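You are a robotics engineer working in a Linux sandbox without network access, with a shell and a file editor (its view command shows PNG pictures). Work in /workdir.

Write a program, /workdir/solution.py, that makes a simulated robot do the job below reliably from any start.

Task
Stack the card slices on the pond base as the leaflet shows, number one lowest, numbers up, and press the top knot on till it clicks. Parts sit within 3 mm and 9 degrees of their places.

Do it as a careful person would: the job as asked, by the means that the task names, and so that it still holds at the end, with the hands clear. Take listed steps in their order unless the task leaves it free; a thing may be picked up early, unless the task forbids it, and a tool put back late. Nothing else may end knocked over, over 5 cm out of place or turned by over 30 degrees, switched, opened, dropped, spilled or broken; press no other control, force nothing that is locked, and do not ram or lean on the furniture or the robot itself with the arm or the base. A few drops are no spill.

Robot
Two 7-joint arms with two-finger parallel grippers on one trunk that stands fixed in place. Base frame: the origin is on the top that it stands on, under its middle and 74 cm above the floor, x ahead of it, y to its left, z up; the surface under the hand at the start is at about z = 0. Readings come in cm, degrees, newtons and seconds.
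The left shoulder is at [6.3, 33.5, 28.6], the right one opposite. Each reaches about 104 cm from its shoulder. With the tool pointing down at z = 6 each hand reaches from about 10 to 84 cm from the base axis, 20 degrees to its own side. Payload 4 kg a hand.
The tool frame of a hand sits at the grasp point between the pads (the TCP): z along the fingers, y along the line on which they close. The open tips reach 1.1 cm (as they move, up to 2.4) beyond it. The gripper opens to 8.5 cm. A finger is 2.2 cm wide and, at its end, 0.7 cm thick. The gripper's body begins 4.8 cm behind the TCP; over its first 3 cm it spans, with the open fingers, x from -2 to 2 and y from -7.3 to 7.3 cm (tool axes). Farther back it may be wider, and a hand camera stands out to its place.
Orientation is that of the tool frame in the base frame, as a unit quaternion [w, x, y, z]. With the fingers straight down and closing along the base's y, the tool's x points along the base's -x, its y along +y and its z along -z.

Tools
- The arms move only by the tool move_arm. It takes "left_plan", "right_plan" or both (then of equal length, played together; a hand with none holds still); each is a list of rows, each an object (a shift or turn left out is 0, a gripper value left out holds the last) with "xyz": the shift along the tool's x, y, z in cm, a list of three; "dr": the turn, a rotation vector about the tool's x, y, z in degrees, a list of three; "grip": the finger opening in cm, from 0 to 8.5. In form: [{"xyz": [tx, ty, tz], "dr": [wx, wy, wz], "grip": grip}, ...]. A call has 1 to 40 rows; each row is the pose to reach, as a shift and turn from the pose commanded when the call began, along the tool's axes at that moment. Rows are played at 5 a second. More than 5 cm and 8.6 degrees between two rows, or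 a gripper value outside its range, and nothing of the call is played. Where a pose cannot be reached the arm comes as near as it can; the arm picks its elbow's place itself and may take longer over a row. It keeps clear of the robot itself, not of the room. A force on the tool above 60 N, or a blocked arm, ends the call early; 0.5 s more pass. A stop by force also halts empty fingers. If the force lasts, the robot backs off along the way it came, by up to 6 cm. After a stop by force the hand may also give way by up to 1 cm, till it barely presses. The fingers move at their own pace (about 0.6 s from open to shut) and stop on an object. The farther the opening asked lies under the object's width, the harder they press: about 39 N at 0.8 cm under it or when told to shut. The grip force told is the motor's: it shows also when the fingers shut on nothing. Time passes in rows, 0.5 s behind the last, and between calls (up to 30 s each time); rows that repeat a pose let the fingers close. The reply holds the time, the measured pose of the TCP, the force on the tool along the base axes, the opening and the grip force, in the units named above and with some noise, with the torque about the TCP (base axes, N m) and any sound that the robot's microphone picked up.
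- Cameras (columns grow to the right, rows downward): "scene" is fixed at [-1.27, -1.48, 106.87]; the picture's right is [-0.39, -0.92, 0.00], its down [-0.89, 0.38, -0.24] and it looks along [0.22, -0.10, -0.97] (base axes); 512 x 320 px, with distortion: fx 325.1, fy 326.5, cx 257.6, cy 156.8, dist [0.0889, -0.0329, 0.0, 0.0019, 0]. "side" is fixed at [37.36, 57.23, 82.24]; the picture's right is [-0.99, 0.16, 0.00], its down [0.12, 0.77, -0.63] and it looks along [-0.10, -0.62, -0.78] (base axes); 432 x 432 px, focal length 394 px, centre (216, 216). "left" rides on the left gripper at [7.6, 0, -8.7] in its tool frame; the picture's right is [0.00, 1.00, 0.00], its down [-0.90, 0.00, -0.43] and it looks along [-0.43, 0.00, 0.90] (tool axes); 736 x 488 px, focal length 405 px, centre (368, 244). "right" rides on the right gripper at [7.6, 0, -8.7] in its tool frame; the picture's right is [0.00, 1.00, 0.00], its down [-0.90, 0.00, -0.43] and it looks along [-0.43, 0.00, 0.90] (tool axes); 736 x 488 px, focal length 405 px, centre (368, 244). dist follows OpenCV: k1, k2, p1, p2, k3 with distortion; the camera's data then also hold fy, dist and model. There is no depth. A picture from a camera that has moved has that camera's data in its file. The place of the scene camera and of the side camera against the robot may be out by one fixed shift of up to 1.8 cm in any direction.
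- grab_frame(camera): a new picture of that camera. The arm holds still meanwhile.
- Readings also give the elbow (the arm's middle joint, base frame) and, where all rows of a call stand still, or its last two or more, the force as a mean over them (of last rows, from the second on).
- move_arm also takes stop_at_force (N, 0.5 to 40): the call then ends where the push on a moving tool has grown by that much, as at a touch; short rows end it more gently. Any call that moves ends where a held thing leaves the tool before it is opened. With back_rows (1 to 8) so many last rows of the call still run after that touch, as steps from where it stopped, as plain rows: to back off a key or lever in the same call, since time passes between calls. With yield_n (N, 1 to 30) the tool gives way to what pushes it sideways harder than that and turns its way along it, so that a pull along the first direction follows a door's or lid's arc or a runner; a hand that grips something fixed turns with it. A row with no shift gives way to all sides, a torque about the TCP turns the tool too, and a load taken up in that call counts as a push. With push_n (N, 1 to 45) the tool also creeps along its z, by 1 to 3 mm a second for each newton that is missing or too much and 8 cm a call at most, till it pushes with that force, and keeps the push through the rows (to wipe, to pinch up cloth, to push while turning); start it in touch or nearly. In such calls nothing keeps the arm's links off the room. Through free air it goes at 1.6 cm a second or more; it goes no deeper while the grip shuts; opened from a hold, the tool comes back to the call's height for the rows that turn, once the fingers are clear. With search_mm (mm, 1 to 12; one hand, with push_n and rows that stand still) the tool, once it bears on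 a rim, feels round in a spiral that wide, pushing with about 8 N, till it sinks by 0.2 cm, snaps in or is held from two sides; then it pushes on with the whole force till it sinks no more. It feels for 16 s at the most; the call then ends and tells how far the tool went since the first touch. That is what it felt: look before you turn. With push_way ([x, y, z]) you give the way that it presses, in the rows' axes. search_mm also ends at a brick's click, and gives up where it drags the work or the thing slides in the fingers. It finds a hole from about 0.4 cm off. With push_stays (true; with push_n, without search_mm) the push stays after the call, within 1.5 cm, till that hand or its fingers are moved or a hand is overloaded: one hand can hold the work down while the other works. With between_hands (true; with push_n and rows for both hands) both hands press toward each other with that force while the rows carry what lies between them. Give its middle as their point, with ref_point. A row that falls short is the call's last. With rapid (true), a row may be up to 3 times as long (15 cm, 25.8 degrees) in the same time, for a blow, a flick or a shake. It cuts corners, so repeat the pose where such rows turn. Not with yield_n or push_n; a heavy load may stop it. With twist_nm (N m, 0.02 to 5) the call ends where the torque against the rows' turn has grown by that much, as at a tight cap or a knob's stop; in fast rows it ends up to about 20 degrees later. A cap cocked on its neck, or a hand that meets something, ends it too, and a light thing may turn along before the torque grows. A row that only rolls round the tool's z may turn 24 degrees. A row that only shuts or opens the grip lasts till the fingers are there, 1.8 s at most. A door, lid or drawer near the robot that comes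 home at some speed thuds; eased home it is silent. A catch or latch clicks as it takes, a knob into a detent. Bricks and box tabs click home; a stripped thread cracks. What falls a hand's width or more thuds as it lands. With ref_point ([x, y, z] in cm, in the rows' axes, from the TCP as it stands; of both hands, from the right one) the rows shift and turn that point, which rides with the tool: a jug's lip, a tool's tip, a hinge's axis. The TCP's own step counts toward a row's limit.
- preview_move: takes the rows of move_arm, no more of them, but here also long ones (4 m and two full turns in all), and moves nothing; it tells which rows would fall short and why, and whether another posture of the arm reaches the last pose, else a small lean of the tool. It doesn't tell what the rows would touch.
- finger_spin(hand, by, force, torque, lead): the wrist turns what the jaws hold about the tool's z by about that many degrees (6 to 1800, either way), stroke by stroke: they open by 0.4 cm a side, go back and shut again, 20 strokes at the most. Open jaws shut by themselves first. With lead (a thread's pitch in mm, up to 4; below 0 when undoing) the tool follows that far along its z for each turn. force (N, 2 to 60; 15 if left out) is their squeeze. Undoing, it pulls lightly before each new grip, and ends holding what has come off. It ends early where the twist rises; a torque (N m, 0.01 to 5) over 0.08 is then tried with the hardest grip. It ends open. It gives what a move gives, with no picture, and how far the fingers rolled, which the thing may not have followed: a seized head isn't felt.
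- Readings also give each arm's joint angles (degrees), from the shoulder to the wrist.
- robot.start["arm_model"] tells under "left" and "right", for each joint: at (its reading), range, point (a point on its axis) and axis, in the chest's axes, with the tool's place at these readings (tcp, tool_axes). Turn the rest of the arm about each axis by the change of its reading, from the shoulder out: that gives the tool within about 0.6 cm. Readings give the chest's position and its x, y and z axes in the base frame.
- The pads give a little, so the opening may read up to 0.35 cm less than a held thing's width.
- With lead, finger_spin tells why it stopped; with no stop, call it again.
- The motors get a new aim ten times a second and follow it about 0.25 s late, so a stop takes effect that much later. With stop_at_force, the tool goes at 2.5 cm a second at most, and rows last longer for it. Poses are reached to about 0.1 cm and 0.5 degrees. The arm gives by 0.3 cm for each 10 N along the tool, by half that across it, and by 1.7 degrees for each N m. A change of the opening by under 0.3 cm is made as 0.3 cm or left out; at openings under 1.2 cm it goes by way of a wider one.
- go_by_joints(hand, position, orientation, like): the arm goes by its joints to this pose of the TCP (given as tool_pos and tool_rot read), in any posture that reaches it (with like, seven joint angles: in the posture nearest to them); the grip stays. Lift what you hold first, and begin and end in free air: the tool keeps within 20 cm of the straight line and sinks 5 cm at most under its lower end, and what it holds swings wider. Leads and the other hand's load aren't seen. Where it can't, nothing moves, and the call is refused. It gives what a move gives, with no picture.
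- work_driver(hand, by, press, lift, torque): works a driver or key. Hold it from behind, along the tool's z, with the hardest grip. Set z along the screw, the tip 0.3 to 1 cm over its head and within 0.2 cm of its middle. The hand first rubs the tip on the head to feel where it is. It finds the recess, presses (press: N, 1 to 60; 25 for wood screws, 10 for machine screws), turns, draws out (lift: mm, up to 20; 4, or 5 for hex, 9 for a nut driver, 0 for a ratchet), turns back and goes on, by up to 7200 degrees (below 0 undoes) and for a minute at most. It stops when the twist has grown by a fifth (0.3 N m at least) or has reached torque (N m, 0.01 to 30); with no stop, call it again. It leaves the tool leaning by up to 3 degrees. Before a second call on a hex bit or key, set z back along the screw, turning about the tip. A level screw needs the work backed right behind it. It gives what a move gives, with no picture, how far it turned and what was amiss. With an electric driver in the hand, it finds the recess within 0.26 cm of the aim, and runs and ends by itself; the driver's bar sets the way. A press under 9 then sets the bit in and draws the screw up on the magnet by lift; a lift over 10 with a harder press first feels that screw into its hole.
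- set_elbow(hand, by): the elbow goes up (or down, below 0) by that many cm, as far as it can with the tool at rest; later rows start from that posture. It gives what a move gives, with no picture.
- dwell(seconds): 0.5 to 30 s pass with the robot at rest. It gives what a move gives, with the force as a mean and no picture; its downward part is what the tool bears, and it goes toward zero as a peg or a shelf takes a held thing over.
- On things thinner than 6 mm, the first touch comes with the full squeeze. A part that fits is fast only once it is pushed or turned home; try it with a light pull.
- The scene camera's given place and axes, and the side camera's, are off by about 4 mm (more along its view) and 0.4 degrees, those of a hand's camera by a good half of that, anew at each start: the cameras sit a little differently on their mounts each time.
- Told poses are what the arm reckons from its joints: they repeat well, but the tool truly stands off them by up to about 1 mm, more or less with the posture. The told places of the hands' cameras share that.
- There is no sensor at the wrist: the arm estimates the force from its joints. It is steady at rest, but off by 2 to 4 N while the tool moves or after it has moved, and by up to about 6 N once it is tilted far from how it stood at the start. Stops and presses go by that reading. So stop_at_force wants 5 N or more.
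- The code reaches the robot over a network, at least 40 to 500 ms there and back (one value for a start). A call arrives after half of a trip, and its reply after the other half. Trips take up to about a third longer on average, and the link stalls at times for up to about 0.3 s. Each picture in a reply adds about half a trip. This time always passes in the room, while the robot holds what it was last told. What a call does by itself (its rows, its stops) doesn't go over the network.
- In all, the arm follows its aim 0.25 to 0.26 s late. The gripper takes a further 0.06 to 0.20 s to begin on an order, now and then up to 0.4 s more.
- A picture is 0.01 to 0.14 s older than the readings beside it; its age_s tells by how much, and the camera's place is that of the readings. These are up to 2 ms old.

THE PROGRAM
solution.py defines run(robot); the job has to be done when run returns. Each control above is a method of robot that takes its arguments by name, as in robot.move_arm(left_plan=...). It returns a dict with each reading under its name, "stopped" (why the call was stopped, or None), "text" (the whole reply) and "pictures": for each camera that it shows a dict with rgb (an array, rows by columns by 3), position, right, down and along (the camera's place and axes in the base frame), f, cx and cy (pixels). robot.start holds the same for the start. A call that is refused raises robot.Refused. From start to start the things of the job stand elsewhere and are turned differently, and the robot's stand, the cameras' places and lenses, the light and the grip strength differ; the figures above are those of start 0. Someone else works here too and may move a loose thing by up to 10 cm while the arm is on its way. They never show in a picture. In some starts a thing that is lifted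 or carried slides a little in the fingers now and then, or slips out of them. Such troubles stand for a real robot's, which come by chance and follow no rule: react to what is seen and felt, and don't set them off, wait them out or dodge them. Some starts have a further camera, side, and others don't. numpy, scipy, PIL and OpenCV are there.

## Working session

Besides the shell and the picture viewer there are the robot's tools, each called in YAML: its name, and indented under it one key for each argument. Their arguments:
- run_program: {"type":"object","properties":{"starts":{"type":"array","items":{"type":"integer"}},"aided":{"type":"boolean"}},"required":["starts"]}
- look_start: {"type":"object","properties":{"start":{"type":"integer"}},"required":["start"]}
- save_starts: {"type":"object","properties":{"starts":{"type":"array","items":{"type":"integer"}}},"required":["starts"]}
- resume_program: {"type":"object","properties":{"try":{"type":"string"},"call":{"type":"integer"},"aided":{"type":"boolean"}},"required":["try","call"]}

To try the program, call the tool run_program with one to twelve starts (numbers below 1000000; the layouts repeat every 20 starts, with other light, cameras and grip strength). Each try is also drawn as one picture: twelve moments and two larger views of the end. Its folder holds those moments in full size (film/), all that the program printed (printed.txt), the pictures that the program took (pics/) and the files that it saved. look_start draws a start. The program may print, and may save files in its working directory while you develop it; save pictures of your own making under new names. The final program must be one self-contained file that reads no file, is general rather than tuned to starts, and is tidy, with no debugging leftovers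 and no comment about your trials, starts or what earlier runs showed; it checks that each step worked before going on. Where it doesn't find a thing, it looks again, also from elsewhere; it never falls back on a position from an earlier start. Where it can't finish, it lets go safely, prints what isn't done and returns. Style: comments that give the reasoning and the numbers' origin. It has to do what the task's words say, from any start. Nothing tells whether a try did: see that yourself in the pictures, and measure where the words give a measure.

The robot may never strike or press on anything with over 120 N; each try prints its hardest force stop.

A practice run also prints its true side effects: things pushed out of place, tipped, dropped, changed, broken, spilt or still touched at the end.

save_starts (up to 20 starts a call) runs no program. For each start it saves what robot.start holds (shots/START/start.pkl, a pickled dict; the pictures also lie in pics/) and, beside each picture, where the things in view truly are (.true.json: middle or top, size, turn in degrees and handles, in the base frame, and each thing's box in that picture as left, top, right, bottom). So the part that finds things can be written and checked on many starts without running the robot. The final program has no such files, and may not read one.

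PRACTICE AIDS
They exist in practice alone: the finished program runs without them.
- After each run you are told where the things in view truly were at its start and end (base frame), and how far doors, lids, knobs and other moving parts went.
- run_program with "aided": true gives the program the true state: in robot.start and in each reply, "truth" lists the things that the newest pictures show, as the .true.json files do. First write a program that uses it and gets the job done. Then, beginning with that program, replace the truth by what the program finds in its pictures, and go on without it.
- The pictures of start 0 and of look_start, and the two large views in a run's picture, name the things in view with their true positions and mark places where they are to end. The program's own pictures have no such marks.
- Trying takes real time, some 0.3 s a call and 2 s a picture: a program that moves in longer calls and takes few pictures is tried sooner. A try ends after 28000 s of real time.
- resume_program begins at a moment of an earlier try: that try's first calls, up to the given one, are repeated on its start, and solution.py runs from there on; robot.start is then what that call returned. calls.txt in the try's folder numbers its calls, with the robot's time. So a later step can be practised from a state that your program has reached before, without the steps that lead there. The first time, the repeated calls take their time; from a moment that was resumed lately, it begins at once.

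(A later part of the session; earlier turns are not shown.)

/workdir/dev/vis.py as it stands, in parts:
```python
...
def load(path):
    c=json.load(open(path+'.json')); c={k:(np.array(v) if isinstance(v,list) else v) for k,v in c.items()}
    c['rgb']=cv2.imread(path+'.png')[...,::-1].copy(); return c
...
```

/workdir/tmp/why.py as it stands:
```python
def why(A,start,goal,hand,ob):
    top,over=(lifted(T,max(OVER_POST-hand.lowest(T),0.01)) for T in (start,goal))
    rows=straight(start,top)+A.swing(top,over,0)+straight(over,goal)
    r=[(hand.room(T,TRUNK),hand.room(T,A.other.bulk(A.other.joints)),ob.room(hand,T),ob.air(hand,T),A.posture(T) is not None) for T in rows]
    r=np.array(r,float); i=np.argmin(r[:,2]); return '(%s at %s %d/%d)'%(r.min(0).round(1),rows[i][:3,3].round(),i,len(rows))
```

```bash
cd /workdir; ls runs/007_start2; grep -v "^  part" runs/007_start2/log.txt | cut -c1-200 | head -130
```

```text
calls.txt
film
film.png
log.pkl
log.txt
pics
printed.txt
solution.py
base [27.84  6.7   3.14] -90.4 leaflet [52.09  3.96] board [32.3   3.85]
[14 t=23] PLAN 1 right  at [22.19 22.18  0.74] cost 3.4 lean 10/10
  [16] refit merit 1.00 [22.24 22.25  0.98] tilt 0.6 err [-0.14 -0.05  0.1 ] yaw 0.2 tilt 0.6/0.0
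  [18] refit merit 0.99 [22.24 22.25  1.06] tilt 0.5 err [-0.15 -0.05  0.15] yaw 0.2 tilt 0.5/0.0
  [20] refit merit 0.99 [22.24 22.25  1.03] tilt 0.1 err [-0.16 -0.06  0.13] yaw 0.2 tilt 0.1/0.0
  grip 1 width 3.99 opening 3.96 25.6 [ 1.1 -1.   0.4]
  [23] held q 0.97 seen [0.88] shift [-0.   -0.02  0.02] turn [ 0.08 -0.05 -0.04] open 3.96 err [-0.13 -0.08  0.17] yaw 0.2 tilt 0.6/0.0
  [27] base q 0.97 [0.75 0.74] moved [-0.08  0.09  0.11] yaw -89.9 err [-0.14 -0.02  0.15]
  [29] held q 0.86 seen [0.88] shift [-0.01 -0.   -0.  ] turn [ 0.19 -0.08  0.01] open 3.96 err [-0.15 -0.02  0.1 ] yaw 0.2 tilt 0.7/0.0
  [30] above off [-0.02 -0.    0.05] 0.19 force [ 2.2 -0.8  2.2] q [ 20.  25. -49. 107.  19.  48.  14.]
  thread left 0.06 [ 0.1 -0.4  1.2] off [-0.06  0.02 -0.01]
  seated [-0.01 -0.   -0.13] 0.5 [1.] [0.5]
[35 t=56] PLAN 2 right  at [ 41.79 -10.09   0.99] cost 0.6 lean 10/10
  [37] refit merit 1.00 [ 41.8  -10.11   1.04] tilt 0.5 err [-0.1  -0.01  0.13] yaw 0.1 tilt 0.5/0.0
  [39] refit merit 0.93 [ 41.72 -10.1    1.05] tilt 1.8 err [-0.14 -0.    0.15] yaw 0.4 tilt 1.8/0.0
  [41] refit merit 0.99 [ 41.74 -10.09   1.04] tilt 0.4 err [-0.15  0.01  0.14] yaw 0.2 tilt 0.4/0.0
  grip 2 width 5.20 opening 5.16 25.4 [ 0.9 -0.8  1.2]
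  [44] held q 0.98 seen [0.89] shift [-0.   -0.02  0.  ] turn [-0.6   0.11  0.02] open 5.16 err [-0.23  0.    0.1 ] yaw 0.2 tilt 0.0/0.0
  [48] base q 0.96 [0.66 0.69] moved [-0.02 -0.02 -0.04] yaw -89.8 err [-0.16 -0.04  0.11]
  [50] held q 0.85 seen [0.89] shift [-0. -0. -0.] turn [ 0.32 -0.09  0.06] open 5.16 err [-0.16 -0.08  0.13] yaw 0.1 tilt 0.0/0.0
  [51] above off [-0.   -0.02  0.04] 0.42 force [ 1.2 -1.5  0.5] q [ 19.  27. -49. 106.  19.  49.  15.]
  thread left 0.06 [ 1.  -1.2  2.6] off [0.03 0.02 0.05]
  seated [ 0.02  0.01 -0.07] 0.5 [1.] [0.6]
[57 t=88] PLAN 3 left  at [22.22 -9.97  0.92] cost 1.2 lean 20/20
  [59] refit merit 0.99 [22.37 -9.8   0.85] tilt 0.4 err [-0.02  0.1  -0.05] yaw 0.2 tilt 0.4/0.0
  [61] refit merit 0.97 [22.37 -9.8   0.88] tilt 0.3 err [-0.02  0.1  -0.01] yaw 0.3 tilt 0.3/0.0
  [63] refit merit 0.99 [22.38 -9.76  0.87] tilt 0.2 err [-0.01  0.14 -0.02] yaw 0.3 tilt 0.2/0.0
  grip 3 width 5.80 opening 5.80 26.0 [0.4 0.8 1.4]
  [66] held q 0.96 seen [0.9] shift [-0.03 -0.01  0.01] turn [-0.11 -0.15  0.04] open 5.80 err [-0.04  0.17 -0.04] yaw 0.3 tilt 0.6/0.0
  [70] base q 0.87 [0.72 0.73] moved [ 0.07  0.08 -0.1 ] yaw -89.5 err [-0.09  0.04  0.  ]
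  [72] held q 0.92 seen [0.9] shift [-0.01  0.    0.01] turn [ 0.09 -0.03  0.02] open 5.80 err [-0.05  0.15 -0.01] yaw 0.4 tilt 0.0/0.0
  [73] above off [-0.07  0.01 -0.01] 0.10 force [0.9 1.9 1.3] q [ 44.  29. -24.  96.  19.  76.  14.]
  thread left 0.10 [1.7 3.6 2.4] off [-0.03  0.08  0.05]
  seated [-0.03 -0.02 -0.05] 0.4 [0.9] [0.78]
[78 t=116] PLAN 4 left  at [45.03 14.53  0.8 ] cost 0.6 lean 9/10
  [80] refit merit 0.99 [45.09 14.67  0.84] tilt 0.6 err [-0.06  0.07 -0.05] yaw 0.1 tilt 0.6/0.0
  [82] refit merit 0.96 [45.1  14.67  0.88] tilt 0.5 err [-0.05  0.07  0.  ] yaw 0.2 tilt 0.5/0.0
  [84] refit merit 0.99 [45.14 14.73  0.89] tilt 0.2 err [-0.01  0.12  0.01] yaw 0.2 tilt 0.2/0.0
  grip 4 width 5.60 opening 5.60 25.9 [-0.4  1.8  1.3]
  [87] held q 0.95 seen [0.9] shift [-0.01 -0.01 -0.01] turn [-0.49  0.03  0.19] open 5.60 err [-0.03  0.09  0.  ] yaw 0.1 tilt 0.0/0.0
  [91] base q 0.86 [0.73 0.72] moved [-0.   -0.   -0.06] yaw -90.0 err [-0.09  0.04 -0.06]
  [93] held q 0.93 seen [0.9] shift [-0.01 -0.    0.01] turn [-0.02 -0.2   0.03] open 5.60 err [-0.06  0.07 -0.05] yaw 0.2 tilt 0.0/0.0
  [94] above off [-0.03  0.03 -0.08] 0.51 force [ 0.8  1.9 -0.1] q [ 36.  23. -29. 104.  17.  64.  17.]
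  thread left 0.08 [2.8 3.1 1. ] off [0.02 0.04 0.07]
  seated [-0.03  0.02 -0.03] 0.4 [0.88] [0.77]
[99 t=143] PLAN 5 left  at [32.36 -8.75  0.87] cost 0.6 lean 10/10
  [101] refit merit 0.99 [32.36 -8.85  0.85] tilt 0.3 err [-0.02  0.05 -0.03] yaw 0.2 tilt 0.3/0.0
  [103] refit merit 0.98 [32.36 -8.83  0.84] tilt 0.5 err [-0.02  0.07 -0.04] yaw 0.2 tilt 0.5/0.0
  [105] refit merit 0.99 [32.37 -8.8   0.88] tilt 0.1 err [-0.01  0.11 -0.02] yaw 0.3 tilt 0.1/0.0
  grip 5 width 4.80 opening 4.80 25.8 [ 0.6  0.7 -0.1]
  [108] held q 0.96 seen [0.9] shift [0.01 0.05 0.01] turn [-0.11  0.09  0.03] open 4.80 err [-0.01  0.06  0.02] yaw 0.4 tilt 0.0/0.0
  [112] base q 0.86 [0.69 0.69] moved [ 0.   -0.02  0.02] yaw -90.0 err [-0.09  0.02 -0.05]
  [114] held q 0.91 seen [0.9] shift [-0.01  0.    0.01] turn [-0.25 -0.1   0.03] open 4.80 err [-0.07  0.02  0.  ] yaw -0.1 tilt 0.6/0.0
  [115] above off [ 0.04  0.02 -0.03] 0.28 force [-0.3  1.2  0.3] q [ 35.  24. -30. 103.  17.  66.  18.]
  thread left 0.04 [1.6 3.  0.6] off [-0.01  0.03  0.02]
  seated [-0.01 -0.01 -0.01] 0.5 [0.94] [0.71]
[120 t=167] PLAN 6 left  at [32.28 24.    0.95] cost 0.6 lean 10/10
  [122] refit merit 0.99 [32.29 24.04  0.92] tilt 0.8 err [-0.08 -0.01  0.05] yaw 0.3 tilt 0.8/0.0
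  [124] refit merit 0.96 [32.31 24.06  0.94] tilt 0.7 err [-0.07  0.02  0.09] yaw 0.4 tilt 0.7/0.0
  [126] refit merit 0.99 [32.3  24.14  0.91] tilt 0.4 err [-0.07  0.1   0.04] yaw 0.4 tilt 0.4/0.0
  grip 6 width 3.60 opening 3.60 25.3 [0.7 1.2 0.5]
  [129] held q 0.99 seen [0.9] shift [ 0.    0.03 -0.01] turn [-0.11 -0.17 -0.03] open 3.60 err [-0.1   0.07 -0.01] yaw 0.4 tilt 0.0/0.0
  [133] base q 0.85 [0.66 0.66] moved [ 0.01  0.01 -0.01] yaw -89.8 err [-0.08  0.04 -0.05]
  [135] held q 0.88 seen [0.9] shift [-0.01  0.    0.02] turn [-0.03 -0.09  0.01] open 3.60 err [-0.02  0.11 -0.07] yaw 0.3 tilt 0.0/0.0
  [136] above off [ 0.02  0.04 -0.03] 0.22 force [ 0.9  0.2 -0.1] q [ 35.  23. -31. 104.  18.  65.  16.]
  thread left 0.08 [0.9 1.2 2.3] off [0.   0.06 0.06]
  seated [-0.   -0.01  0.01] 0.1 [0.9] [0.67]
[142 t=198] PLAN 7 right  at [ 38.71 -34.79   0.27] cost 1.2 lean 12/20
  [144] refit merit 0.92 [ 38.63 -35.1   -0.04] tilt 1.2 err [-0.16 -0.09 -0.04] yaw -1.3 tilt 1.2/0.0
  [146] refit merit 0.88 [ 38.7  -34.97   0.19] tilt 0.6 err [-0.1   0.03  0.19] yaw -1.0 tilt 0.6/0.0
  [148] refit merit 0.78 [ 38.69 -34.98   0.2 ] tilt 0.8 err [-0.11  0.03  0.2 ] yaw -0.6 tilt 0.8/0.0
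  grip 7 width 3.00 opening 2.96 25.5 [ 0.3 -0.4  0.5]
  [151] held q 0.54 seen [0.84] shift [-0.   -0.   -0.02] turn [-0.23 -0.63 -0.32] open 2.96 err [-0.17  0.05  0.23] yaw -0.2 tilt 1.4/0.0
slice 7: it is not seen between the fingers; trying again
    [153 move_arm] stopped in row 8 (right hand): the held thing left the tool; the commanded pose is now the measured one
slice 7: it slipped out of the fingers; trying again
[156 t=218] PLAN 7 right  at [ 38.23 -11.07   0.74] cost 3.4 lean 10/10
  [158] refit merit 1.00 [ 38.05 -10.98   0.96] tilt 0.5 err [-0.15  0.01  0.06] yaw -0.8 tilt 0.5/0.0
  [160] refit merit 0.99 [ 38.07 -11.     1.02] tilt 0.8 err [-0.14  0.01  0.12] yaw 0.4 tilt 0.8/0.0
  [162] refit merit 0.99 [ 38.06 -10.99   1.02] tilt 0.5 err [-0.14  0.01  0.12] yaw 0.7 tilt 0.5/0.0
  grip 7 width 3.00 opening 3.00 25.7 [ 0.5 -2.5  0.4]
  [165] held q 0.95 seen [0.87] shift [0.01 0.02 0.02] turn [0.18 0.44 0.16] open 3.00 err [-0.09 -0.02  0.1 ] yaw 0.7 tilt 0.0/0.0
  [169] base q 0.92 [0.79 0.79] moved [-0.06 -0.11  0.15] yaw -89.9 err [-0.14 -0.07  0.1 ]
  [171] held q 0.56 seen [0.85] shift [ 0.05 -0.01 -0.09] turn [0.64 0.1  0.25] open 3.00 err [-0.16 -0.02  0.15] yaw 0.0 tilt 0.7/0.0
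slice 7: it is not seen between the fingers; trying again
  lay down
[178 t=254] PLAN 7 left  at [34.29 21.88  0.91] cost 1.2 lean 19/20
  [180] refit merit 0.99 [34.19 22.    0.66] tilt 0.7 err [-0.2   0.09 -0.24] yaw 0.5 tilt 0.7/0.0
  replan 0.9941283736879024 0.2691941032307542 1.503066872982366
[181 t=257] PLAN 7 left  at [34.19 22.    0.66] cost 3.4 lean 11/10
  [183] refit merit 0.99 [34.23 21.95  0.65] tilt 1.1 err [-0.16  0.05 -0.25] yaw 1.0 tilt 1.1/0.0
  [185] refit merit 0.90 [34.37 21.8   1.02] tilt 1.3 err [-0.03 -0.09  0.12] yaw 0.4 tilt 1.3/0.0
  [187] refit merit 0.97 [34.36 21.88  0.97] tilt 0.8 err [-0.05 -0.01  0.07] yaw 0.4 tilt 0.8/0.0
  grip 7 width 3.00 opening 2.96 26.4 [ 1.2 -0.4 -0.4]
  [190] held q 0.98 seen [0.85] shift [-0.08  0.01  0.09] turn [-0.05 -0.89  0.06] open 2.96 err [-0.1   0.11 -0.06] yaw 0.4 tilt 0.2/0.0
  [194] base q 0.95 [0.92 0.92] moved [ 0.08  0.12 -0.09] yaw -89.8 err [-0.06  0.05  0.01]
  [196] held q 0.68 seen [0.85] shift [ 0.03  0.   -0.06] turn [-0.38 -0.02  0.2 ] open 2.96 err [-0.02  0.07  0.04] yaw 0.3 tilt 0.0/0.0
  [197] above off [-0.03 -0.03 -0.07] 0.17 force [ 1.7  1.1 -0.1] q [ 24.  16. -42. 115.  24.  55.  71.]
  thread left 0.06 [0.5 1.5 1.6] off [ 0.04  0.04 -0.02]
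  seated [ 0.01  0.01 -0.08] 1.1 [0.75] [0.4]
[203 t=289] PLAN 8 right  at [22.09 32.14  0.76] cost 2.8 lean 0/0
  [205] refit merit 0.99 [22.15 31.88  0.93] tilt 1.7 err [-0.24 -0.11  0.03] yaw -0.1 tilt 1.7/0.0
  [207] refit merit 0.99 [22.17 31.93  1.03] tilt 0.2 err [-0.22 -0.07  0.13] yaw 0.1 tilt 0.2/0.0
  [209] refit merit 0.99 [22.19 31.96  1.03] tilt 0.2 err [-0.21 -0.04  0.13] yaw 0.3 tilt 0.2/0.0
  grip 8 width 3.80 opening 3.80 26.2 [ 0.9 -0.3  1. ]
  [212] held q 0.81 seen [0.86] shift [-0.03 -0.04  0.06] turn [0.01 0.11 0.17] open 3.80 err [-0.25 -0.1   0.1 ] yaw 0.2 tilt 0.8/0.0
  [216] base q 0.91 [1.   0.95] moved [-0.11 -0.13  0.15] yaw -89.7 err [-0.18 -0.08  0.16]
  [218] held q 0.75 seen [0.86] shift [-0.   -0.01  0.  ] turn [ 0.38 -0.07  0.1 ] open 3.80 err [-0.24 -0.03  0.07] yaw 0.1 tilt 0.0/0.0
  [219] above off [0.   0.04 0.02] 0.34 force [0.6 0.3 0.8] q [ 33.  33. -45.  93.  26.  65. -39.]
  thread left 0.06 [ 0.9 -1.   1. ] off [-0.02  0.06 -0.02]
  seated [-0.02 -0.02 -0.06] 1.3 [0.77] [0.5]
[225 t=321] PLAN 9 left  at [46.16 27.72  0.89] cost 0.0 lean 0/0
  [227] refit merit 1.16 [46.24 27.59  0.88] tilt 1.0 err [-0.09 -0.03 -0.01] yaw 0.4 tilt 1.0/0.0
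  [229] refit merit 1.08 [46.22 27.56  1.01] tilt 1.2 err [-0.11 -0.04  0.1 ] yaw 0.7 tilt 1.2/0.0
  [231] refit merit 0.91 [46.25 27.64  0.94] tilt 0.6 err [-0.08  0.03  0.03] yaw 0.3 tilt 0.6/0.0
  grip 9 width 4.60 opening 4.56 25.4 [0.3 0.  1. ]
  [234] held q 0.94 seen [0.83] shift [-0.15 -0.03  0.05] turn [-0.48 -0.49 -4.9 ] open 4.56 err [-0.06  0.02 -0.06] yaw 2.4 tilt 0.0/0.0
  [238] base q 0.86 [1. 1.] moved [ 0.13  0.07 -0.16] yaw -89.7 err [-0.05 -0.01 -0.  ]
  [240] held q 0.85 seen [0.83] shift [-0.13 -0.    0.16] turn [0.82 2.55 1.63] open 4.52 err [-0.15  0.04 -0.1 ] yaw 2.6 tilt 2.9/3.0
  [241] above off [-0.01 -0.04 -0.02] 0.19 force [0.2 1.  1.1] q [ 50.  14.   0. 113.   0.  54.  -3.]
  thread left 0.05 [ 0.   0.6 -0.1] off [ 0.    0.05 -0.01]
  seated [-0.01 -0.   -0.07] 1.2 [0.83] [0.63]
[247 t=350] PLAN 10 right  at [ 11.7  -23.34  -0.06] cost 2.4 lean 41/40
  [249] refit merit 0.82 [ 11.65 -23.2    0.15] tilt 0.4 err [-0.25 -0.    0.15] yaw 0.2 tilt 0.4/0.0
  [251] refit merit 0.79 [ 11.78 -23.15   0.24] tilt 0.1 err [-0.12  0.05  0.24] yaw 0.2 tilt 0.1/0.0
  [253] refit merit 0.92 [ 11.7  -23.15   0.18] tilt 0.2 err [-0.2   0.05  0.18] yaw 0.2 tilt 0.2/0.0
  grip 10 width 4.80 opening 4.80 25.6 [-0.1  0.9 -1.4]
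  [256] held q 0.95 seen [0.95] shift [-0.07  0.01  0.06] turn [ 0.13 -0.46  0.55] open 4.80 err [-0.26  0.04  0.1 ] yaw -0.2 tilt 0.4/0.0
  [260] base q 0.88 [0.63 0.65] moved [-0.16 -0.02  0.15] yaw -89.9 err [-0.21 -0.03  0.15]
  [262] held q 0.96 seen [0.93] shift [ 0.06  0.01 -0.09] turn [0.04 0.16 0.12] open 4.80 err [-0.2   0.03  0.19] yaw 0.1 tilt 0.2/0.0
```

```bash
cd /workdir; cat tmp/inh.py tmp/track.py tmp/plan1.py tmp/p.sh; for s in 1 3 9 11 12 2; do echo == $s; grep -n -i "left the tool\|slipped\|thud\|not seen" runs/007_start$s/log.txt | head -8 | cut -c1-170; done
```

```text
exec(open('/workdir/dev/load.py').read())
np.set_printoptions(precision=2,suppress=True,linewidth=200,floatmode='fixed',sign=' ')
def P(rep,s):
    w,x,y,z=rep[s+'_tool_rot']; return pose(rep[s+'_tool_pos'],Rotation.from_quat([x,y,z,w]).as_matrix())
st,log=pickle.load(open('runs/'+sys.argv[1]+'/log.pkl','rb')); s=sys.argv[2]; k=int(sys.argv[3]); a,b=int(sys.argv[4]),int(sys.argv[5])
print(sys.argv[1:])
for n,name,kw,rep in log:
    if a<=n<=b and name=='move_arm' and s+'_plan' in kw:
        t=truth_of(rep.get('truth',[])).get(k); T=P(rep,s)
        print(n,'t%.1f'%rep['time_s'],'rows',len(kw[s+'_plan']),'tcp',T[:3,3],'op',rep[s+'_opening'],rep[s+'_finger_force'],'F',rep[s+'_contact_force'],t and (t['centre'],t['yaw'],t.get('tilt')),t and apply(inv(T),t['centre']))
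exec(open('/workdir/dev/load.py').read())
np.set_printoptions(precision=2,suppress=True,linewidth=200,floatmode='fixed',sign=' ')
st,log=pickle.load(open(sys.argv[1]+'/log.pkl','rb')); a,b=int(sys.argv[2]),int(sys.argv[3])
def P(rep,s):
    w,x,y,z=rep[s+'_tool_rot']; return pose(rep[s+'_tool_pos'],Rotation.from_quat([x,y,z,w]).as_matrix())
cmd={s:P(st,s) for s in('left','right')}; last=None
for n,name,k,rep in log:
    if name=='move_arm':
        for s in cmd:
            if s+'_plan' in k:
                r=k[s+'_plan'][-1]; cmd[s]=cmd[s]@pose(r['xyz'],rotation(np.radians(r['dr']))); M=P(rep,s); last=s
                if rep['stopped']: cmd[s]=M
                if a<=n<=b: print(n,s[0],len(k[s+'_plan']),'t%.1f'%rep['time_s'],'step',cmd[s][:3,:3]@r['xyz'],'err',(M-cmd[s])[:3,3],np.degrees(rotvec(M[:3,:3]@cmd[s][:3,:3].T)),rep['stopped'] and 'STOP')
    elif name=='go_by_joints': cmd[k['hand']]=P(rep,k['hand'])
    elif name=='grab_frame' and a<=n<=b:
        s=k['camera']; M=View(rep['pictures'][s],MOUNT,8).tool; print(n,'pic',' '*35,'err',(M-cmd[s])[:3,3],np.degrees(rotvec(M[:3,:3]@cmd[s][:3,:3].T)))
exec(open('/workdir/dev/load.py').read())
TT=pickle.load(open('tmp/T.pkl','rb'))
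class R: pass
exec(open('tmp/why.py').read())
def tilt_pose(k,t,w,rng=None):
    # tilt direction unknown: choose the one that rests best
    best=None
    for way in range(0,360,5):
        if k==13:
            T=pose(t['centre'])@turn('z',t['yaw']+90)@turn('y',t['tilt'])@shift(z=-1.1); return T
        xs=np.concatenate(solids_of(k))[:,0]
        T=pose(t['centre'])@turn('z',way)@turn('y',t['tilt'])@turn('z',t['yaw']-way)@shift(-(xs.min()+xs.max())/2,0,-.5)
        P=apply(T,SKIN[k]); a=P[:,2]-w.ground(P); c=abs(a.min())+abs(P[:,2].min())*(t['tilt']>0)
        if best is None or c<best[0]: best=(c,T)
    return best[1]
for i in range(int(sys.argv[1]),20,2):
    r=R(); r.start=pickle.load(open('shots/%d/start.pkl'%i,'rb')); w=true_world(TT[i])
    L,Rr=Arm(r,'left',w),Arm(r,'right',w); L.other=Rr; Rr.other=L
    for A in (L,Rr): A.at=A.park; A.joints=A.posture(A.park)
    w.parts={k:tilt_pose(k,TT[i][k],w) for k in range(1,14) if k in TT[i]}
    out=[]; t0=time.time()
    for k in range(1,14):
        if k in w.parts:
            T=w.parts[k]; p=next(plans(k,T,seat_targets(k,w),(L,Rr),w),None); tag=''
            if p is None: p=next(plans(k,T,rest_targets(k,w),(L,Rr),w,False),None); tag='RELAY'
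            if p is None: out.append('%d:NONE'%k)
            else:
                pk=T@p.grasp.tool; pl=p.target@p.grasp.tool
                out.append('%d:%s%s%.0f/%.0f/%.0f'%(k,tag,p.arm.side[0].upper(),p.grasp.cost,180-tilt_of(pk),180-tilt_of(pl))+('n' if p.opening-p.grasp.width<1 else ''))
            del w.parts[k]
        w.stack=k
    print(i,' '.join(out),'%.0fs'%(time.time()-t0),flush=True)
export OMP_NUM_THREADS=1; python3 tmp/plan1.py 0 > tmp/o0 & python3 tmp/plan1.py 1 > tmp/o1; wait; sort -n tmp/o0 tmp/o1 | python3 -c "
import sys,re
for l in sys.stdin:
    it=re.split(r' (?=\d+:)',l.strip()); print(it[0],' | '.join(x for x in it[1:] if re.search('NO|RELAY',x)))"
== 1
82:slice 5: it is not seen between the fingers; trying again
85:slice 5: it is not seen between the fingers; trying again
86:    [157 move_arm] heard: thud | stopped in row 3 (right hand): the held thing left the tool; the commanded pose is now the measured one
87:slice 5: it slipped out of the fingers; trying again
== 3
39:    [57 move_arm] stopped in row 15 (right hand): the held thing left the tool; the commanded pose is now the measured one
40:slice 2: it slipped out of the fingers; trying again
== 9
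26:    [33 move_arm] stopped in row 3 (right hand): the held thing left the tool; the commanded pose is now the measured one
27:slice 1: it slipped out of the fingers; trying again
== 11
194:    [358 move_arm] heard: thud | stopped in row 25 (left hand): the held thing left the tool; the commanded pose is now the measured one
195:the top knot: it slipped out of the fingers; trying again
== 12
143:slice 12: it is not seen between the fingers; trying again
== 2
87:slice 7: it is not seen between the fingers; trying again
88:    [153 move_arm] stopped in row 8 (right hand): the held thing left the tool; the commanded pose is now the measured one
89:slice 7: it slipped out of the fingers; trying again
98:slice 7: it is not seen between the fingers; trying again
```

```bash
cd /workdir; python3 tmp/inh.py 007_start1 right 5 135 160; python3 tmp/inh.py 007_start2 right 7 149 155;  python3 tmp/inh.py 007_start11 left 13 340 360; python3 tmp/inh.py 007_start3 right 2 44 60; python3 tmp/inh.py 007_start9 right 1 28 35; sed -n 180,215p runs/007_start11/log.txt | cut -c1-220
```

```text
['007_start1', 'right', '5', '135', '160']
136 t264.6 rows 2 tcp [ 37.42 -12.68   8.33] op 6.37 0.0 F [0.4, -0.4, -0.6] ([37.4, -12.5, 1.4], -90.0, 0) [-1.00  0.01  6.86]
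138 t268.9 rows 12 tcp [ 37.35 -11.86   3.40] op 6.37 0.0 F [0.1, 0.8, -0.2] ([37.4, -12.5, 1.4], -90.0, 0) [-0.96  0.02  1.87]
140 t271.2 rows 1 tcp [ 37.40 -11.85   3.41] op 4.79 35.3 F [-0.2, 1.0, 2.4] ([37.5, -12.5, 1.4], -90.0, 0) [-0.98  0.06  1.87]
141 t272.8 rows 3 tcp [ 37.37 -11.84   8.43] op 4.79 34.7 F [1.2, -0.3, -1.3] ([37.4, -12.4, 6.4], -90.0, 0) [-0.89 -0.02  1.91]
143 t276.3 rows 8 tcp [ 38.66   4.76  25.08] op 4.79 34.6 F [0.4, -0.5, -0.3] ([38.7, 4.2, 23.1], -90.0, 0) [-0.88 -0.01  1.86]
145 t278.8 rows 3 tcp [ 26.65   4.80  24.72] op 4.79 35.0 F [1.0, -0.7, -0.3] ([26.7, 4.9, 22.4], -91.0, 4) [-0.29 -0.02  2.30]
147 t281.4 rows 2 tcp [ 32.84   3.74  21.07] op 4.79 34.7 F [-0.5, -0.1, -1.1] ([32.9, 3.8, 18.7], -91.0, 4) [-0.33  0.00  2.35]
149 t283.6 rows 2 tcp [ 38.61   4.40  25.21] op 4.79 34.8 F [-0.6, 1.2, -1.2] ([38.6, 4.5, 22.8], -91.0, 4) [-0.30 -0.07  2.39]
151 t286.1 rows 3 tcp [ 26.62   4.45  24.84] op 4.79 35.4 F [-0.4, -0.9, -0.7] ([26.7, 4.5, 22.5], -91.0, 4) [-0.34  0.01  2.32]
153 t288.8 rows 2 tcp [ 32.82   3.71  20.99] op 4.79 34.7 F [-0.2, -0.2, -1.6] ([32.9, 3.8, 18.6], -91.0, 4) [-0.31  0.01  2.37]
155 t291.1 rows 2 tcp [ 38.64   4.39  25.19] op 4.79 34.9 F [0.9, 1.9, -0.8] ([38.7, 4.5, 22.8], -91.0, 4) [-0.29  0.00  2.38]
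157 t293.5 rows 3 tcp [ 26.67   4.43  24.92] op 3.46 0.0 F [-0.1, 0.5, -0.6] ([18.7, 8.2, 0.7], -89.0, 178) [-0.36 -8.77 24.23]
158 t297.9 rows 16 tcp [ 34.99 -44.84  41.86] op 3.46 0.2 F [-0.3, 0.5, 0.2] ([18.5, 8.3, 0.5], -90.0, 180) [ 37.70 -40.87  41.41]
['007_start2', 'right', '7', '149', '155']
149 t207.3 rows 1 tcp [ 38.97 -34.62   2.85] op 2.96 25.5 F [0.3, -0.4, 0.5] ([38.8, -35.0, 0.5], -41.0, 0) [ 0.39  0.02  2.35]
150 t208.5 rows 3 tcp [ 39.03 -34.59   7.87] op 2.96 26.0 F [1.5, -0.2, -2.7] ([38.9, -35.0, 5.6], -41.0, 0) [ 0.35  0.06  2.28]
152 t210.9 rows 8 tcp [ 39.00 -34.71  21.86] op 2.96 25.7 F [0.0, -0.6, -1.4] ([38.9, -35.1, 19.5], -41.0, 0) [ 0.41  0.08  2.36]
153 t213.1 rows 11 tcp [35.89 -5.90 24.30] op 1.76 0.0 F [-0.2, -1.1, -1.8] ([38.2, -11.0, 1.4], -67.0, 0) [  6.15   5.71  22.03]
154 t217.6 rows 15 tcp [ 24.11   3.97  33.89] op 8.52 0.1 F [2.0, -1.3, 0.7] ([38.2, -11.0, 1.4], -67.0, 0) [-24.39   4.74  29.34]
['007_start11', 'left', '13', '340', '360']
340 t497.1 rows 1 tcp [ 36.51  29.85   3.72] op 1.76 19.7 F [0.9, 0.7, 2.2] ([36.3, 30.0, 1.8], -132.0, 88) [ 0.11  0.04  1.93]
341 t498.3 rows 3 tcp [ 36.45  29.87   8.66] op 1.76 20.2 F [0.5, -1.4, 0.1] ([36.3, 30.0, 6.7], -132.0, 88) [ 0.17  0.01  1.96]
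343 t505.1 rows 28 tcp [ 33.98  25.54  15.58] op 1.76 19.7 F [-0.3, 3.0, 1.9] ([34.0, 23.7, 15.7], 65.0, 2) [ 0.19  0.03  1.83]
345 t506.8 rows 3 tcp [ 21.99  25.75  15.55] op 1.76 19.5 F [0.7, 2.2, 1.0] ([22.0, 23.9, 15.7], 66.0, 2) [ 0.16  0.02  1.85]
347 t509.4 rows 8 tcp [ 21.96  25.67  31.09] op 1.76 19.7 F [0.4, 3.4, -0.1] ([21.9, 23.9, 31.2], 65.0, 2) [ 0.19 -0.05  1.76]
348 t511.7 rows 6 tcp [ 21.98  25.71  15.49] op 1.76 20.2 F [-2.7, 2.5, 2.2] ([22.0, 23.9, 15.6], 66.0, 2) [ 0.19  0.03  1.80]
350 t513.4 rows 3 tcp [ 34.03  25.65  15.57] op 1.76 19.5 F [-2.5, 1.9, 2.6] ([34.0, 23.8, 15.7], 65.0, 2) [ 0.18 -0.01  1.85]
352 t516.0 rows 8 tcp [ 33.99  25.61  31.11] op 1.76 20.1 F [-0.2, 3.0, 0.3] ([34.0, 23.8, 31.2], 65.0, 2) [ 0.21  0.03  1.80]
353 t518.2 rows 6 tcp [ 33.99  25.66  15.52] op 1.76 19.7 F [-1.3, 1.6, 2.0] ([34.0, 23.9, 15.6], 65.0, 2) [ 0.21  0.03  1.75]
355 t519.8 rows 3 tcp [ 21.96  25.76  15.61] op 1.76 19.9 F [1.8, 2.2, 3.2] ([21.9, 23.9, 15.7], 65.0, 2) [ 0.21 -0.05  1.85]
357 t522.4 rows 8 tcp [ 21.91  25.75  31.07] op 1.76 19.4 F [-1.0, 1.1, -0.5] ([21.9, 24.0, 31.2], 65.0, 2) [ 0.16  0.01  1.75]
358 t528.1 rows 26 tcp [ 36.52  29.82  11.46] op 0.47 0.0 F [0.3, -1.9, 1.5] ([30.3, 26.2, 1.8], 145.0, 97) [-0.15  6.98  9.81]
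359 t529.0 rows 1 tcp [ 36.50  29.82  11.48] op 0.47 0.0 F [-0.7, -1.2, 0.0] ([30.0, 26.0, 1.8], 138.0, 90) [-0.19  7.34  9.83]
360 t530.8 rows 6 tcp [ 36.51  29.81  21.71] op 0.47 0.1 F [0.5, -0.4, -0.9] ([30.0, 26.0, 1.8], 138.0, 90) [  1.51   7.36  19.92]
['007_start3', 'right', '2', '44', '60']
45 t80.0 rows 11 tcp [46.96 -9.68  3.50] op 6.83 0.1 F [1.2, -0.3, 0.7] ([46.9, -7.5, 1.4], -90.0, 0) [ 0.86 -0.06  2.90]
47 t81.3 rows 1 tcp [46.94 -9.68  3.57] op 4.96 36.7 F [1.2, -0.3, 3.3] ([47.0, -7.4, 1.4], -90.0, 0) [ 0.91  0.06  3.01]
48 t82.5 rows 3 tcp [46.91 -9.63  8.51] op 4.93 36.9 F [0.9, -0.5, 1.8] ([47.0, -7.4, 6.3], -91.0, 2) [ 0.85  0.10  3.02]
50 t85.5 rows 9 tcp [ 39.12   6.75  23.58] op 4.93 36.7 F [0.9, 0.9, 1.5] ([39.1, 9.1, 21.3], -90.0, 0) [ 0.91  0.08  3.14]
52 t87.3 rows 3 tcp [ 27.13   6.51  23.89] op 4.93 37.0 F [1.0, 0.3, 1.3] ([27.1, 8.8, 21.6], -90.0, 0) [ 0.86  0.07  3.12]
54 t89.0 rows 2 tcp [ 32.98   7.11  21.17] op 4.93 36.4 F [-0.4, 0.0, 0.9] ([32.9, 9.4, 18.9], -90.0, 0) [ 0.87  0.03  3.11]
56 t90.1 rows 1 tcp [ 33.00   7.13  19.76] op 4.93 36.4 F [0.2, -0.1, 1.3] ([32.9, 9.4, 17.5], -90.0, 1) [ 0.88  0.02  3.08]
57 t93.9 rows 27 tcp [ 33.37   7.08  13.15] op 3.77 0.4 F [1.1, -0.2, 3.7] ([32.9, 9.5, 10.5], -90.0, 8) [ 0.81 -0.35  3.51]
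58 t94.7 rows 1 tcp [ 33.35   7.08  13.13] op 3.77 0.6 F [1.6, -0.3, 3.5] ([32.9, 9.5, 10.5], -90.0, 7) [ 0.82 -0.33  3.49]
59 t96.3 rows 5 tcp [ 33.28   7.08  21.67] op 3.71 0.0 F [0.1, 0.0, 0.9] ([32.9, 9.4, 10.3], -90.0, 6) [-3.55  0.01 11.06]
60 t100.4 rows 16 tcp [ 34.92 -45.09  41.81] op 3.71 0.1 F [0.0, 0.5, 2.2] ([32.9, 9.4, 10.3], -90.0, 6) [ 46.24 -28.95  31.46]
['007_start9', 'right', '1', '28', '35']
28 t55.5 rows 2 tcp [ 17.58  25.58   7.94] op 5.41 0.1 F [2.6, 0.7, -0.2] ([17.5, 30.5, 1.4], -90.0, 0) [ 1.08 -0.06  8.11]
30 t58.9 rows 12 tcp [ 17.60  28.01   3.38] op 5.41 0.0 F [0.9, -0.3, 2.4] ([17.5, 30.5, 1.4], -90.0, 0) [ 1.06 -0.08  3.00]
32 t60.0 rows 1 tcp [ 17.64  28.12   3.73] op 3.48 22.5 F [0.9, -0.8, 5.3] ([17.6, 30.9, 1.4], -90.0, 1) [ 1.08 -0.03  3.46]
33 t61.0 rows 3 tcp [ 17.60  27.95   6.92] op 2.52 0.0 F [2.4, 0.7, -0.8] ([17.2, 31.0, 1.4], -89.0, 0) [-0.38 -0.40  6.30]
34 t61.8 rows 1 tcp [ 17.60  27.97   6.93] op 2.52 0.0 F [1.7, -0.4, 2.0] ([17.2, 31.0, 1.4], -89.0, 0) [-0.41 -0.40  6.29]
35 t63.9 rows 8 tcp [ 17.66  27.97  21.75] op 2.52 0.1 F [2.2, -0.8, -0.5] ([17.2, 31.0, 1.4], -89.0, 0) [-8.35 -0.51 18.80]
  lay down
[333 t=487] PLAN 13 left  at [37.1  29.33  1.86] cost 1.8 lean 10/100
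  [335] refit merit 0.99 [37.09 29.31  1.88] tilt 90.1 err [0.02 0.1  0.07] yaw 8.1 tilt 90.1/88.0
  [337] refit merit 0.98 [37.09 29.32  1.81] tilt 89.3 err [0.02 0.11 0.02] yaw -18.5 tilt 89.3/88.0
  [339] refit merit 0.97 [37.13 29.27  1.84] tilt 89.2 err [0.06 0.06 0.05] yaw -54.8 tilt 89.2/88.0
  grip 13 width 1.76 opening 1.76 19.7 [0.9 0.7 2.2]
  [342] held q 1.00 seen [0.49] shift [-0.01 -0.01  0.  ] turn [ 0.02 -0.09 -0.08] open 1.76 err [-0.01  0.09  0.02] yaw -61.8 tilt 89.0/88.0
  [346] base q 0.35 [0.32 0.32] moved [ 0.08  0.11 -0.1 ] yaw -90.1 err [ 0.08 -0.05  0.08]
the top knot: the post is not where it was; trying again
  [351] base q 0.38 [0.32 0.32] moved [ 0.1   0.11 -0.1 ] yaw -90.0 err [ 0.09 -0.04  0.07]
the top knot: the post is not where it was; trying again
  [356] base q 0.40 [0.32 0.32] moved [ 0.09  0.09 -0.11] yaw -90.0 err [ 0.09 -0.07  0.07]
the top knot: the post is not where it was; trying again
  lay down
    [358 move_arm] heard: thud | stopped in row 25 (left hand): the held thing left the tool; the commanded pose is now the measured one
the top knot: it slipped out of the fingers; trying again
  refused by preview left 2.3933333333333335
  refused by preview left 2.12
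  refused by preview left 3.3933333333333335
  refused by preview left 3.12
[368 t=544] PLAN 13 right  at [29.35 25.33  1.79] cost 2.1 lean 0/90
  [370] refit merit 0.98 [29.21 25.04  1.93] tilt 87.8 err [-0.05 -0.15  0.17] yaw -90.9 tilt 87.8/90.0
  replan 0.9830526699310884 0.4146767476019034 2.0183917195451198
[372 t=558] PLAN 13 left  at [29.21 25.04  1.93] cost 2.4 lean 8/80
  [374] refit merit 0.98 [29.3  25.29  1.93] tilt 86.5 err [0.04 0.1  0.2 ] yaw -87.9 tilt 86.5/90.0
  [376] refit merit 0.97 [29.32 25.3   1.84] tilt 87.5 err [0.06 0.11 0.09] yaw -96.8 tilt 87.5/90.0
  [378] refit merit 0.93 [29.3  25.31  1.85] tilt 88.4 err [0.04 0.12 0.08] yaw -88.9 tilt 88.4/90.0
  grip 13 width 1.76 opening 1.76 19.5 [ 1.  -1.4  2. ]
  [381] held q 0.98 seen [0.52] shift [-0.04  0.08 -0.16] turn [ 0.04  1.81 -0.43] open 1.76 err [ 0.08  0.14 -0.05] yaw 84.4 tilt 90.2/90.0
  [386] base q 0.58 [0.31 0.31] moved [ 0.03  0.29 -0.15] yaw -90.1 err [0.03 0.13 0.03]
  [388] held q 0.94 seen [0.52] shift [-0.    0.   -0.01] turn [-0.04 -0.21  1.21] open 1.76 err [-0.01 -0.    0.1 ] yaw -60.1 tilt 1.0/0.0
  [389] above off [ 0.02 -0.   -0.06] 0.26 force [-1.7  2.3  2.8] q [-19.  53.  10. 127. -50.  89.   3.]
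  knot left 0.21 [-0.01 -0.04  0.2 ] [1.4 1.9 8.4]
    [391 move_arm] heard: snap
  push 12 [-0.02 -0.05  0.06] [ 3.2  0.1 13.2] 
heard: snap ['right_finger_force', 'right_joint angles', 'right_elbow', "left joints allow a turn about the tool's z of", 'chest position', 'chest axes', 'heard', 'truth', 'pictures']
```

```bash
cd /workdir; cat > tmp/jt.py <<'E'
exec(open('/workdir/dev/load.py').read())
np.set_printoptions(precision=1,suppress=True,linewidth=200)
st,log=pickle.load(open('runs/'+sys.argv[1]+'/log.pkl','rb')); s=sys.argv[2]; a,b=int(sys.argv[3]),int(sys.argv[4])
for n,name,kw,rep in log:
    if a<=n<=b and name!='grab_frame' and name!='preview_move' and (s+'_plan' in kw or kw.get('hand')==s):
        print(n,name[:4],'t%.1f'%rep['time_s'],len(kw.get(s+'_plan',[])),np.array(rep[s+'_tool_pos']),np.array(rep[s+'_joint angles']),'elb',np.array(rep[s+'_elbow']),rep['stopped'] and rep['stopped'][:60])
E
python3 tmp/jt.py 007_start3 right 1 60; python3 tmp/jt.py 007_start12 right 1 400 | awk 'NR%3==0' | head -50; python3 - <<'E'
import pickle
s=pickle.load(open('/workdir/shots/0/start.pkl','rb')); print(s['arm_model']['right']['range'], s['arm_model']['left']['range'])
E
```

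```text
2 move t1.9 2 [ 48.4 -24.7  34. ] [-30.   30.8 -70.1  79.2  28.8  89.2 142.6] elb [ 23.7 -44.4  65. ] None
3 go_b t5.8 0 [ 48.4 -24.6  34. ] [ 11.   16.8  -0.1  80.3   0.2  83.1 169.1] elb [ 18.  -31.2  68.9] None
4 move t10.2 18 [ 34.9 -45.   41.8] [-3.  -1.  19.9 87.1 -0.1 93.5 82.6] elb [  5.4 -33.5  70.7] None
11 move t24.6 4 [ 33.  -41.9  33.9] [ -4.   -1.9  22.1 103.1  -7.   82.1 117.4] elb [  4.8 -33.5  70.6] None
13 move t27.9 10 [ 33.1 -11.9  34. ] [23.8  1.4 -7.7 99.5 -7.1 74.8 59.9] elb [  7.1 -33.1  70.6] None
16 move t39.3 11 [27.7 17.8 15. ] [ 43.2  31.5 -20.5 108.  -17.8  17.5  47.1] elb [ 22.3 -18.5  64.6] None
18 move t41.4 2 [27.7 21.9  8.1] [ 47.7  42.3 -19.3 104.3 -16.9   9.5  46.2] elb [ 25.4 -12.5  59.8] None
20 move t45.2 12 [27.6 24.3  3.7] [ 50.9  48.8 -17.9 101.3 -16.    5.1  46. ] elb [26.3 -8.9 56.4] None
22 move t46.8 1 [27.6 24.3  3.7] [ 50.8  48.8 -17.9 101.3 -16.    5.1  46. ] elb [26.3 -8.9 56.5] None
23 move t48.0 3 [27.5 24.3  8.8] [ 52.1  42.5 -16.  100.6 -16.2  11.6  43.7] elb [ 23.8 -11.   59.7] None
25 move t51.0 9 [26.9  6.4 23.8] [ 31.7  10.8 -19.6 117.8 -29.5  31.9  62.1] elb [ 12.8 -29.4  70. ] None
27 move t52.9 3 [38.9  6.4 23.8] [ 25.6  21.2 -13.9 103.  -28.6  41.1  71.5] elb [ 19.9 -27.   67.9] None
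29 move t54.5 2 [33.   8.7 21.4] [ 32.2  20.  -15.6 110.1 -28.7  32.3  66. ] elb [ 18.4 -25.9  68.2] None
31 move t55.6 1 [32.9  8.7 19.8] [ 30.7  21.6 -17.5 112.3 -30.6  28.3  69.5] elb [ 19.4 -25.7  67.8] None
32 move t62.0 29 [32.9  8.8  6. ] [ 22.   42.8 -31.6 119.3 -33.2   1.5  81.3] elb [ 32.5 -23.   59.7] None
33 move t63.1 1 [32.9  8.8  6. ] [ 22.   42.8 -31.6 119.3 -33.2   1.5  81.3] elb [ 32.5 -23.   59.7] None
34 move t64.3 3 [32.9  8.8 12. ] [ 27.2  31.8 -23.4 117.4 -38.   13.9  81.1] elb [ 25.8 -23.5  64.5] None
37 move t68.3 11 [ 47.  -10.4  16.2] [ 19.7  27.5  -2.  100.8 -14.2  48.1  78.5] elb [ 24.5 -26.9  65.9] None
41 move t73.7 3 [ 46.9 -16.4  14.8] [-14.5  31.3 -22.1 109.9 -29.2  42.1 107.8] elb [ 26.8 -39.   64.6] None
43 move t76.2 2 [ 46.9 -12.2   7.8] [ -9.   40.7 -23.7 111.7 -30.8  29.3 108.2] elb [ 32.8 -37.9  60.7] None
45 move t80.0 11 [47.  -9.7  3.5] [ -6.3  47.  -25.2 111.8 -31.6  21.3 108.8] elb [ 36.4 -36.9  57.5] None
47 move t81.3 1 [46.9 -9.7  3.6] [ -6.3  46.9 -25.2 111.8 -31.6  21.4 108.8] elb [ 36.3 -36.9  57.5] None
48 move t82.5 3 [46.9 -9.6  8.5] [ -5.3  39.8 -23.7 110.8 -30.3  28.6 104. ] elb [ 32.6 -36.1  61.1] None
50 move t85.5 9 [39.1  6.8 23.6] [ 19.8  23.7 -21.6 100.7 -23.8  42.   67.8] elb [ 21.9 -27.9  67.2] None
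52 move t87.3 3 [27.1  6.5 23.9] [ 25.1  12.6 -26.3 116.1 -27.3  33.5  61.2] elb [ 14.3 -29.8  69.7] None
54 move t89.0 2 [33.   7.1 21.2] [ 23.6  20.7 -23.  111.1 -27.3  33.1  67.6] elb [ 19.6 -27.7  68. ] None
56 move t90.1 1 [33.   7.1 19.8] [ 23.9  22.3 -23.  111.7 -27.2  31.4  67.9] elb [ 20.6 -27.2  67.6] None
57 move t93.9 27 [33.4  7.1 13.2] [ 21.5  31.  -27.  116.2 -29.1  18.8  74. ] elb [ 26.2 -25.7  64.8] stopped in row 15 (right hand): the held thing left the tool
58 move t94.7 1 [33.4  7.1 13.1] [ 21.5  31.  -26.9 116.3 -29.1  18.7  73.9] elb [ 26.1 -25.7  64.8] None
59 move t96.3 5 [33.3  7.1 21.7] [ 23.1  20.5 -23.5 110.  -25.7  34.3  65.7] elb [ 19.6 -27.9  68.1] None
60 move t100.4 16 [ 34.9 -45.1  41.8] [-14.8  -0.3   8.1  86.5   0.   93.7  83. ] elb [  5.7 -33.5  70.7] None
12 move t28.4 4 [ 33. -42.  34.] [ -7.1  -1.7  19.  102.6  -6.8  82.6 117.4] elb [  4.9 -33.4  70.6] None
19 move t45.4 2 [27.4 26.7  7.9] [ 53.   45.6 -17.4  95.8  -5.6  13.3  32.4] elb [24.5 -9.4 58.1] None
24 move t52.1 3 [27.4 29.1  8.5] [ 55.8  46.5 -15.   91.5  -9.5  15.8  35.1] elb [23.5 -8.2 57.7] None
30 move t58.3 2 [33.  13.6 21.2] [ 30.9  25.7 -24.2 103.7 -18.   30.7  52.4] elb [ 21.7 -24.3  66.6] None
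34 move t67.3 1 [32.9 13.6  5.7] [ 28.8  44.9 -29.  113.  -15.9   3.2  59.9] elb [ 32.1 -19.3  58.6] None
40 move t75.3 2 [46.9 -3.5  8.1] [ 23.7  39.  -10.5  98.4  -2.8  37.9  60.8] elb [ 30.4 -22.9  61.4] None
45 move t82.1 3 [46.9 -2.7  8.3] [ 23.6  39.6 -11.4  96.9  -2.5  39.2  60. ] elb [ 30.7 -22.8  61.1] None
51 move t88.4 2 [32.9 14.2 20.9] [ 49.   31.4 -12.3  84.3   0.6  56.4  30.8] elb [ 20.7 -16.9  64.6] None
55 move t96.7 1 [32.9 14.2  6.5] [ 50.4  42.9 -10.2  93.9   1.5  35.6  31.5] elb [ 24.6 -11.4  59.5] None
61 move t103.8 2 [27.3 -3.6  8. ] [ 39.6  25.9 -11.7 128.   -2.9  18.6  43.2] elb [ 20.4 -21.8  66.5] None
66 move t110.2 3 [27.4 -2.7  8.1] [ 38.5  27.1 -12.4 125.2  -5.8  21.9  46.1] elb [ 21.2 -21.6  66.1] None
72 move t116.5 2 [33.  13.9 20.8] [ 48.   31.8 -13.   83.9   0.4  57.3  31.3] elb [ 21.2 -17.   64.4] None
76 move t124.3 1 [33.  14.   7.3] [ 48.5  42.6 -12.3  93.    2.4  37.8  31.4] elb [ 25.2 -12.1  59.7] None
145 move t222.4 13 [ 42.6 -10.8  15.7] [35.  38.7 -1.5 83.5  7.6 77.4 17. ] elb [ 27.9 -18.4  61.4] None
151 move t229.6 1 [ 40.1 -14.3   3.7] [33.8 45.3 -1.  98.6  9.9 55.1 15.1] elb [ 31.2 -16.8  58.2] None
156 move t237.1 3 [37.9 20.8 24.9] [ 53.1  49.3   8.2  44.  -24.2  91.  -76.9] elb [25.6 -7.8 56. ] None
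161 move t244.2 17 [33.1 16.6 11.8] [ 55.   46.4   7.6  75.6 -27.2  64.7 -66.2] elb [24.  -8.3 57.5] None
165 move t252.2 19 [ 35.  -45.2  41.8] [-7.7 -0.3 15.4 86.5 -0.1 93.8 83. ] elb [  5.9 -33.6  70.7] None
214 move t320.9 11 [ 30.1 -15.3   3.4] [ 33.2  34.6   1.1 124.6  -8.1  30.8 -13.6] elb [ 26.3 -20.4  63.2] None
219 move t330.1 26 [34.5  6.7 24.8] [ 39.2  27.  -28.7  86.8  20.9  66.7  97.8] elb [ 20.9 -21.6  66.2] None
224 move t335.5 2 [32.8 16.8 21. ] [ 48.1  38.6 -32.1  76.5  30.5  67.  110. ] elb [ 23.8 -14.1  61.7] None
228 move t340.5 1 [32.9 16.8 14.5] [ 48.9  42.2 -29.1  82.1  32.   57.7 107.6] elb [ 24.9 -12.3  59.9] None
255 move t381.2 11 [ 50.1 -24.7  15.5] [ 6.6 28.9 -5.6 98.6  3.5 53.2 51.8] elb [ 26.2 -31.2  65.4] None
261 move t387.9 1 [ 50.1 -24.8   2.4] [  7.9  42.6  -4.4 104.3   6.5  34.8  49.4] elb [ 34.3 -29.6  59.6] None
265 move t395.0 12 [35.6 11.2 25. ] [ 54.   33.   -2.7  71.7   0.6  75.4 -25.9] elb [ 19.9 -14.8  63.9] None
271 move t399.7 1 [33.  16.8 19.2] [ 59.7  41.5  -3.   67.    1.7  73.4 -31.3] elb [20.5 -9.2 60.1] None
274 move t404.0 3 [33.  16.8 22.4] [ 59.6  40.1  -3.2  63.7   1.6  78.  -31.3] elb [20.2 -9.9 60.8] None
321 move t487.1 15 [ 35.1 -45.1  41.9] [-14.8   0.    7.9  86.    0.1  94.1  82.6] elb [  6.  -33.6  70.7] None
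335 move t522.4 11 [ 33.1 -12.1  33.7] [ 11.6   1.9 -20.5  99.6  -6.1  74.3  59.2] elb [  7.3 -33.3  70.6] None
341 move t532.5 9 [ 33.2 -42.1  33.9] [-20.   -0.8   6.4 102.   -7.1  82.6 117.6] elb [  5.3 -33.3  70.7] None
362 move t572.9 14 [42.1 -0.1 33.8] [ 33.8  19.1 -12.7  78.6   5.3  74.7  -6.2] elb [ 17.6 -25.9  68.4] None
370 move t593.2 11 [ 33.1 -12.1  33.8] [ 10.2   2.1 -22.   99.4  -6.1  74.5  59.3] elb [  7.4 -33.3  70.6] None
376 move t604.2 14 [ 42.1 -42.1  33.8] [-25.5  13.8 -10.   85.6  -2.1  87.3 145.9] elb [ 14.7 -37.8  69.5] None
395 move t641.7 15 [24.   3.9 33.8] [ 23.7  15.8 -46.   88.    5.2  76.   51.1] elb [ 16.4 -29.2  69.2] None
[[-175.0, 175.0], [-126.0, 126.0], [-175.0, 175.0], [2.0, 145.0], [-175.0, 175.0], [-117.0, 117.0], [-175.0, 175.0]] [[-175.0, 175.0], [-126.0, 126.0], [-175.0, 175.0], [2.0, 145.0], [-175.0, 175.0], [-117.0, 117.0], [-175.0, 175.0]]
```

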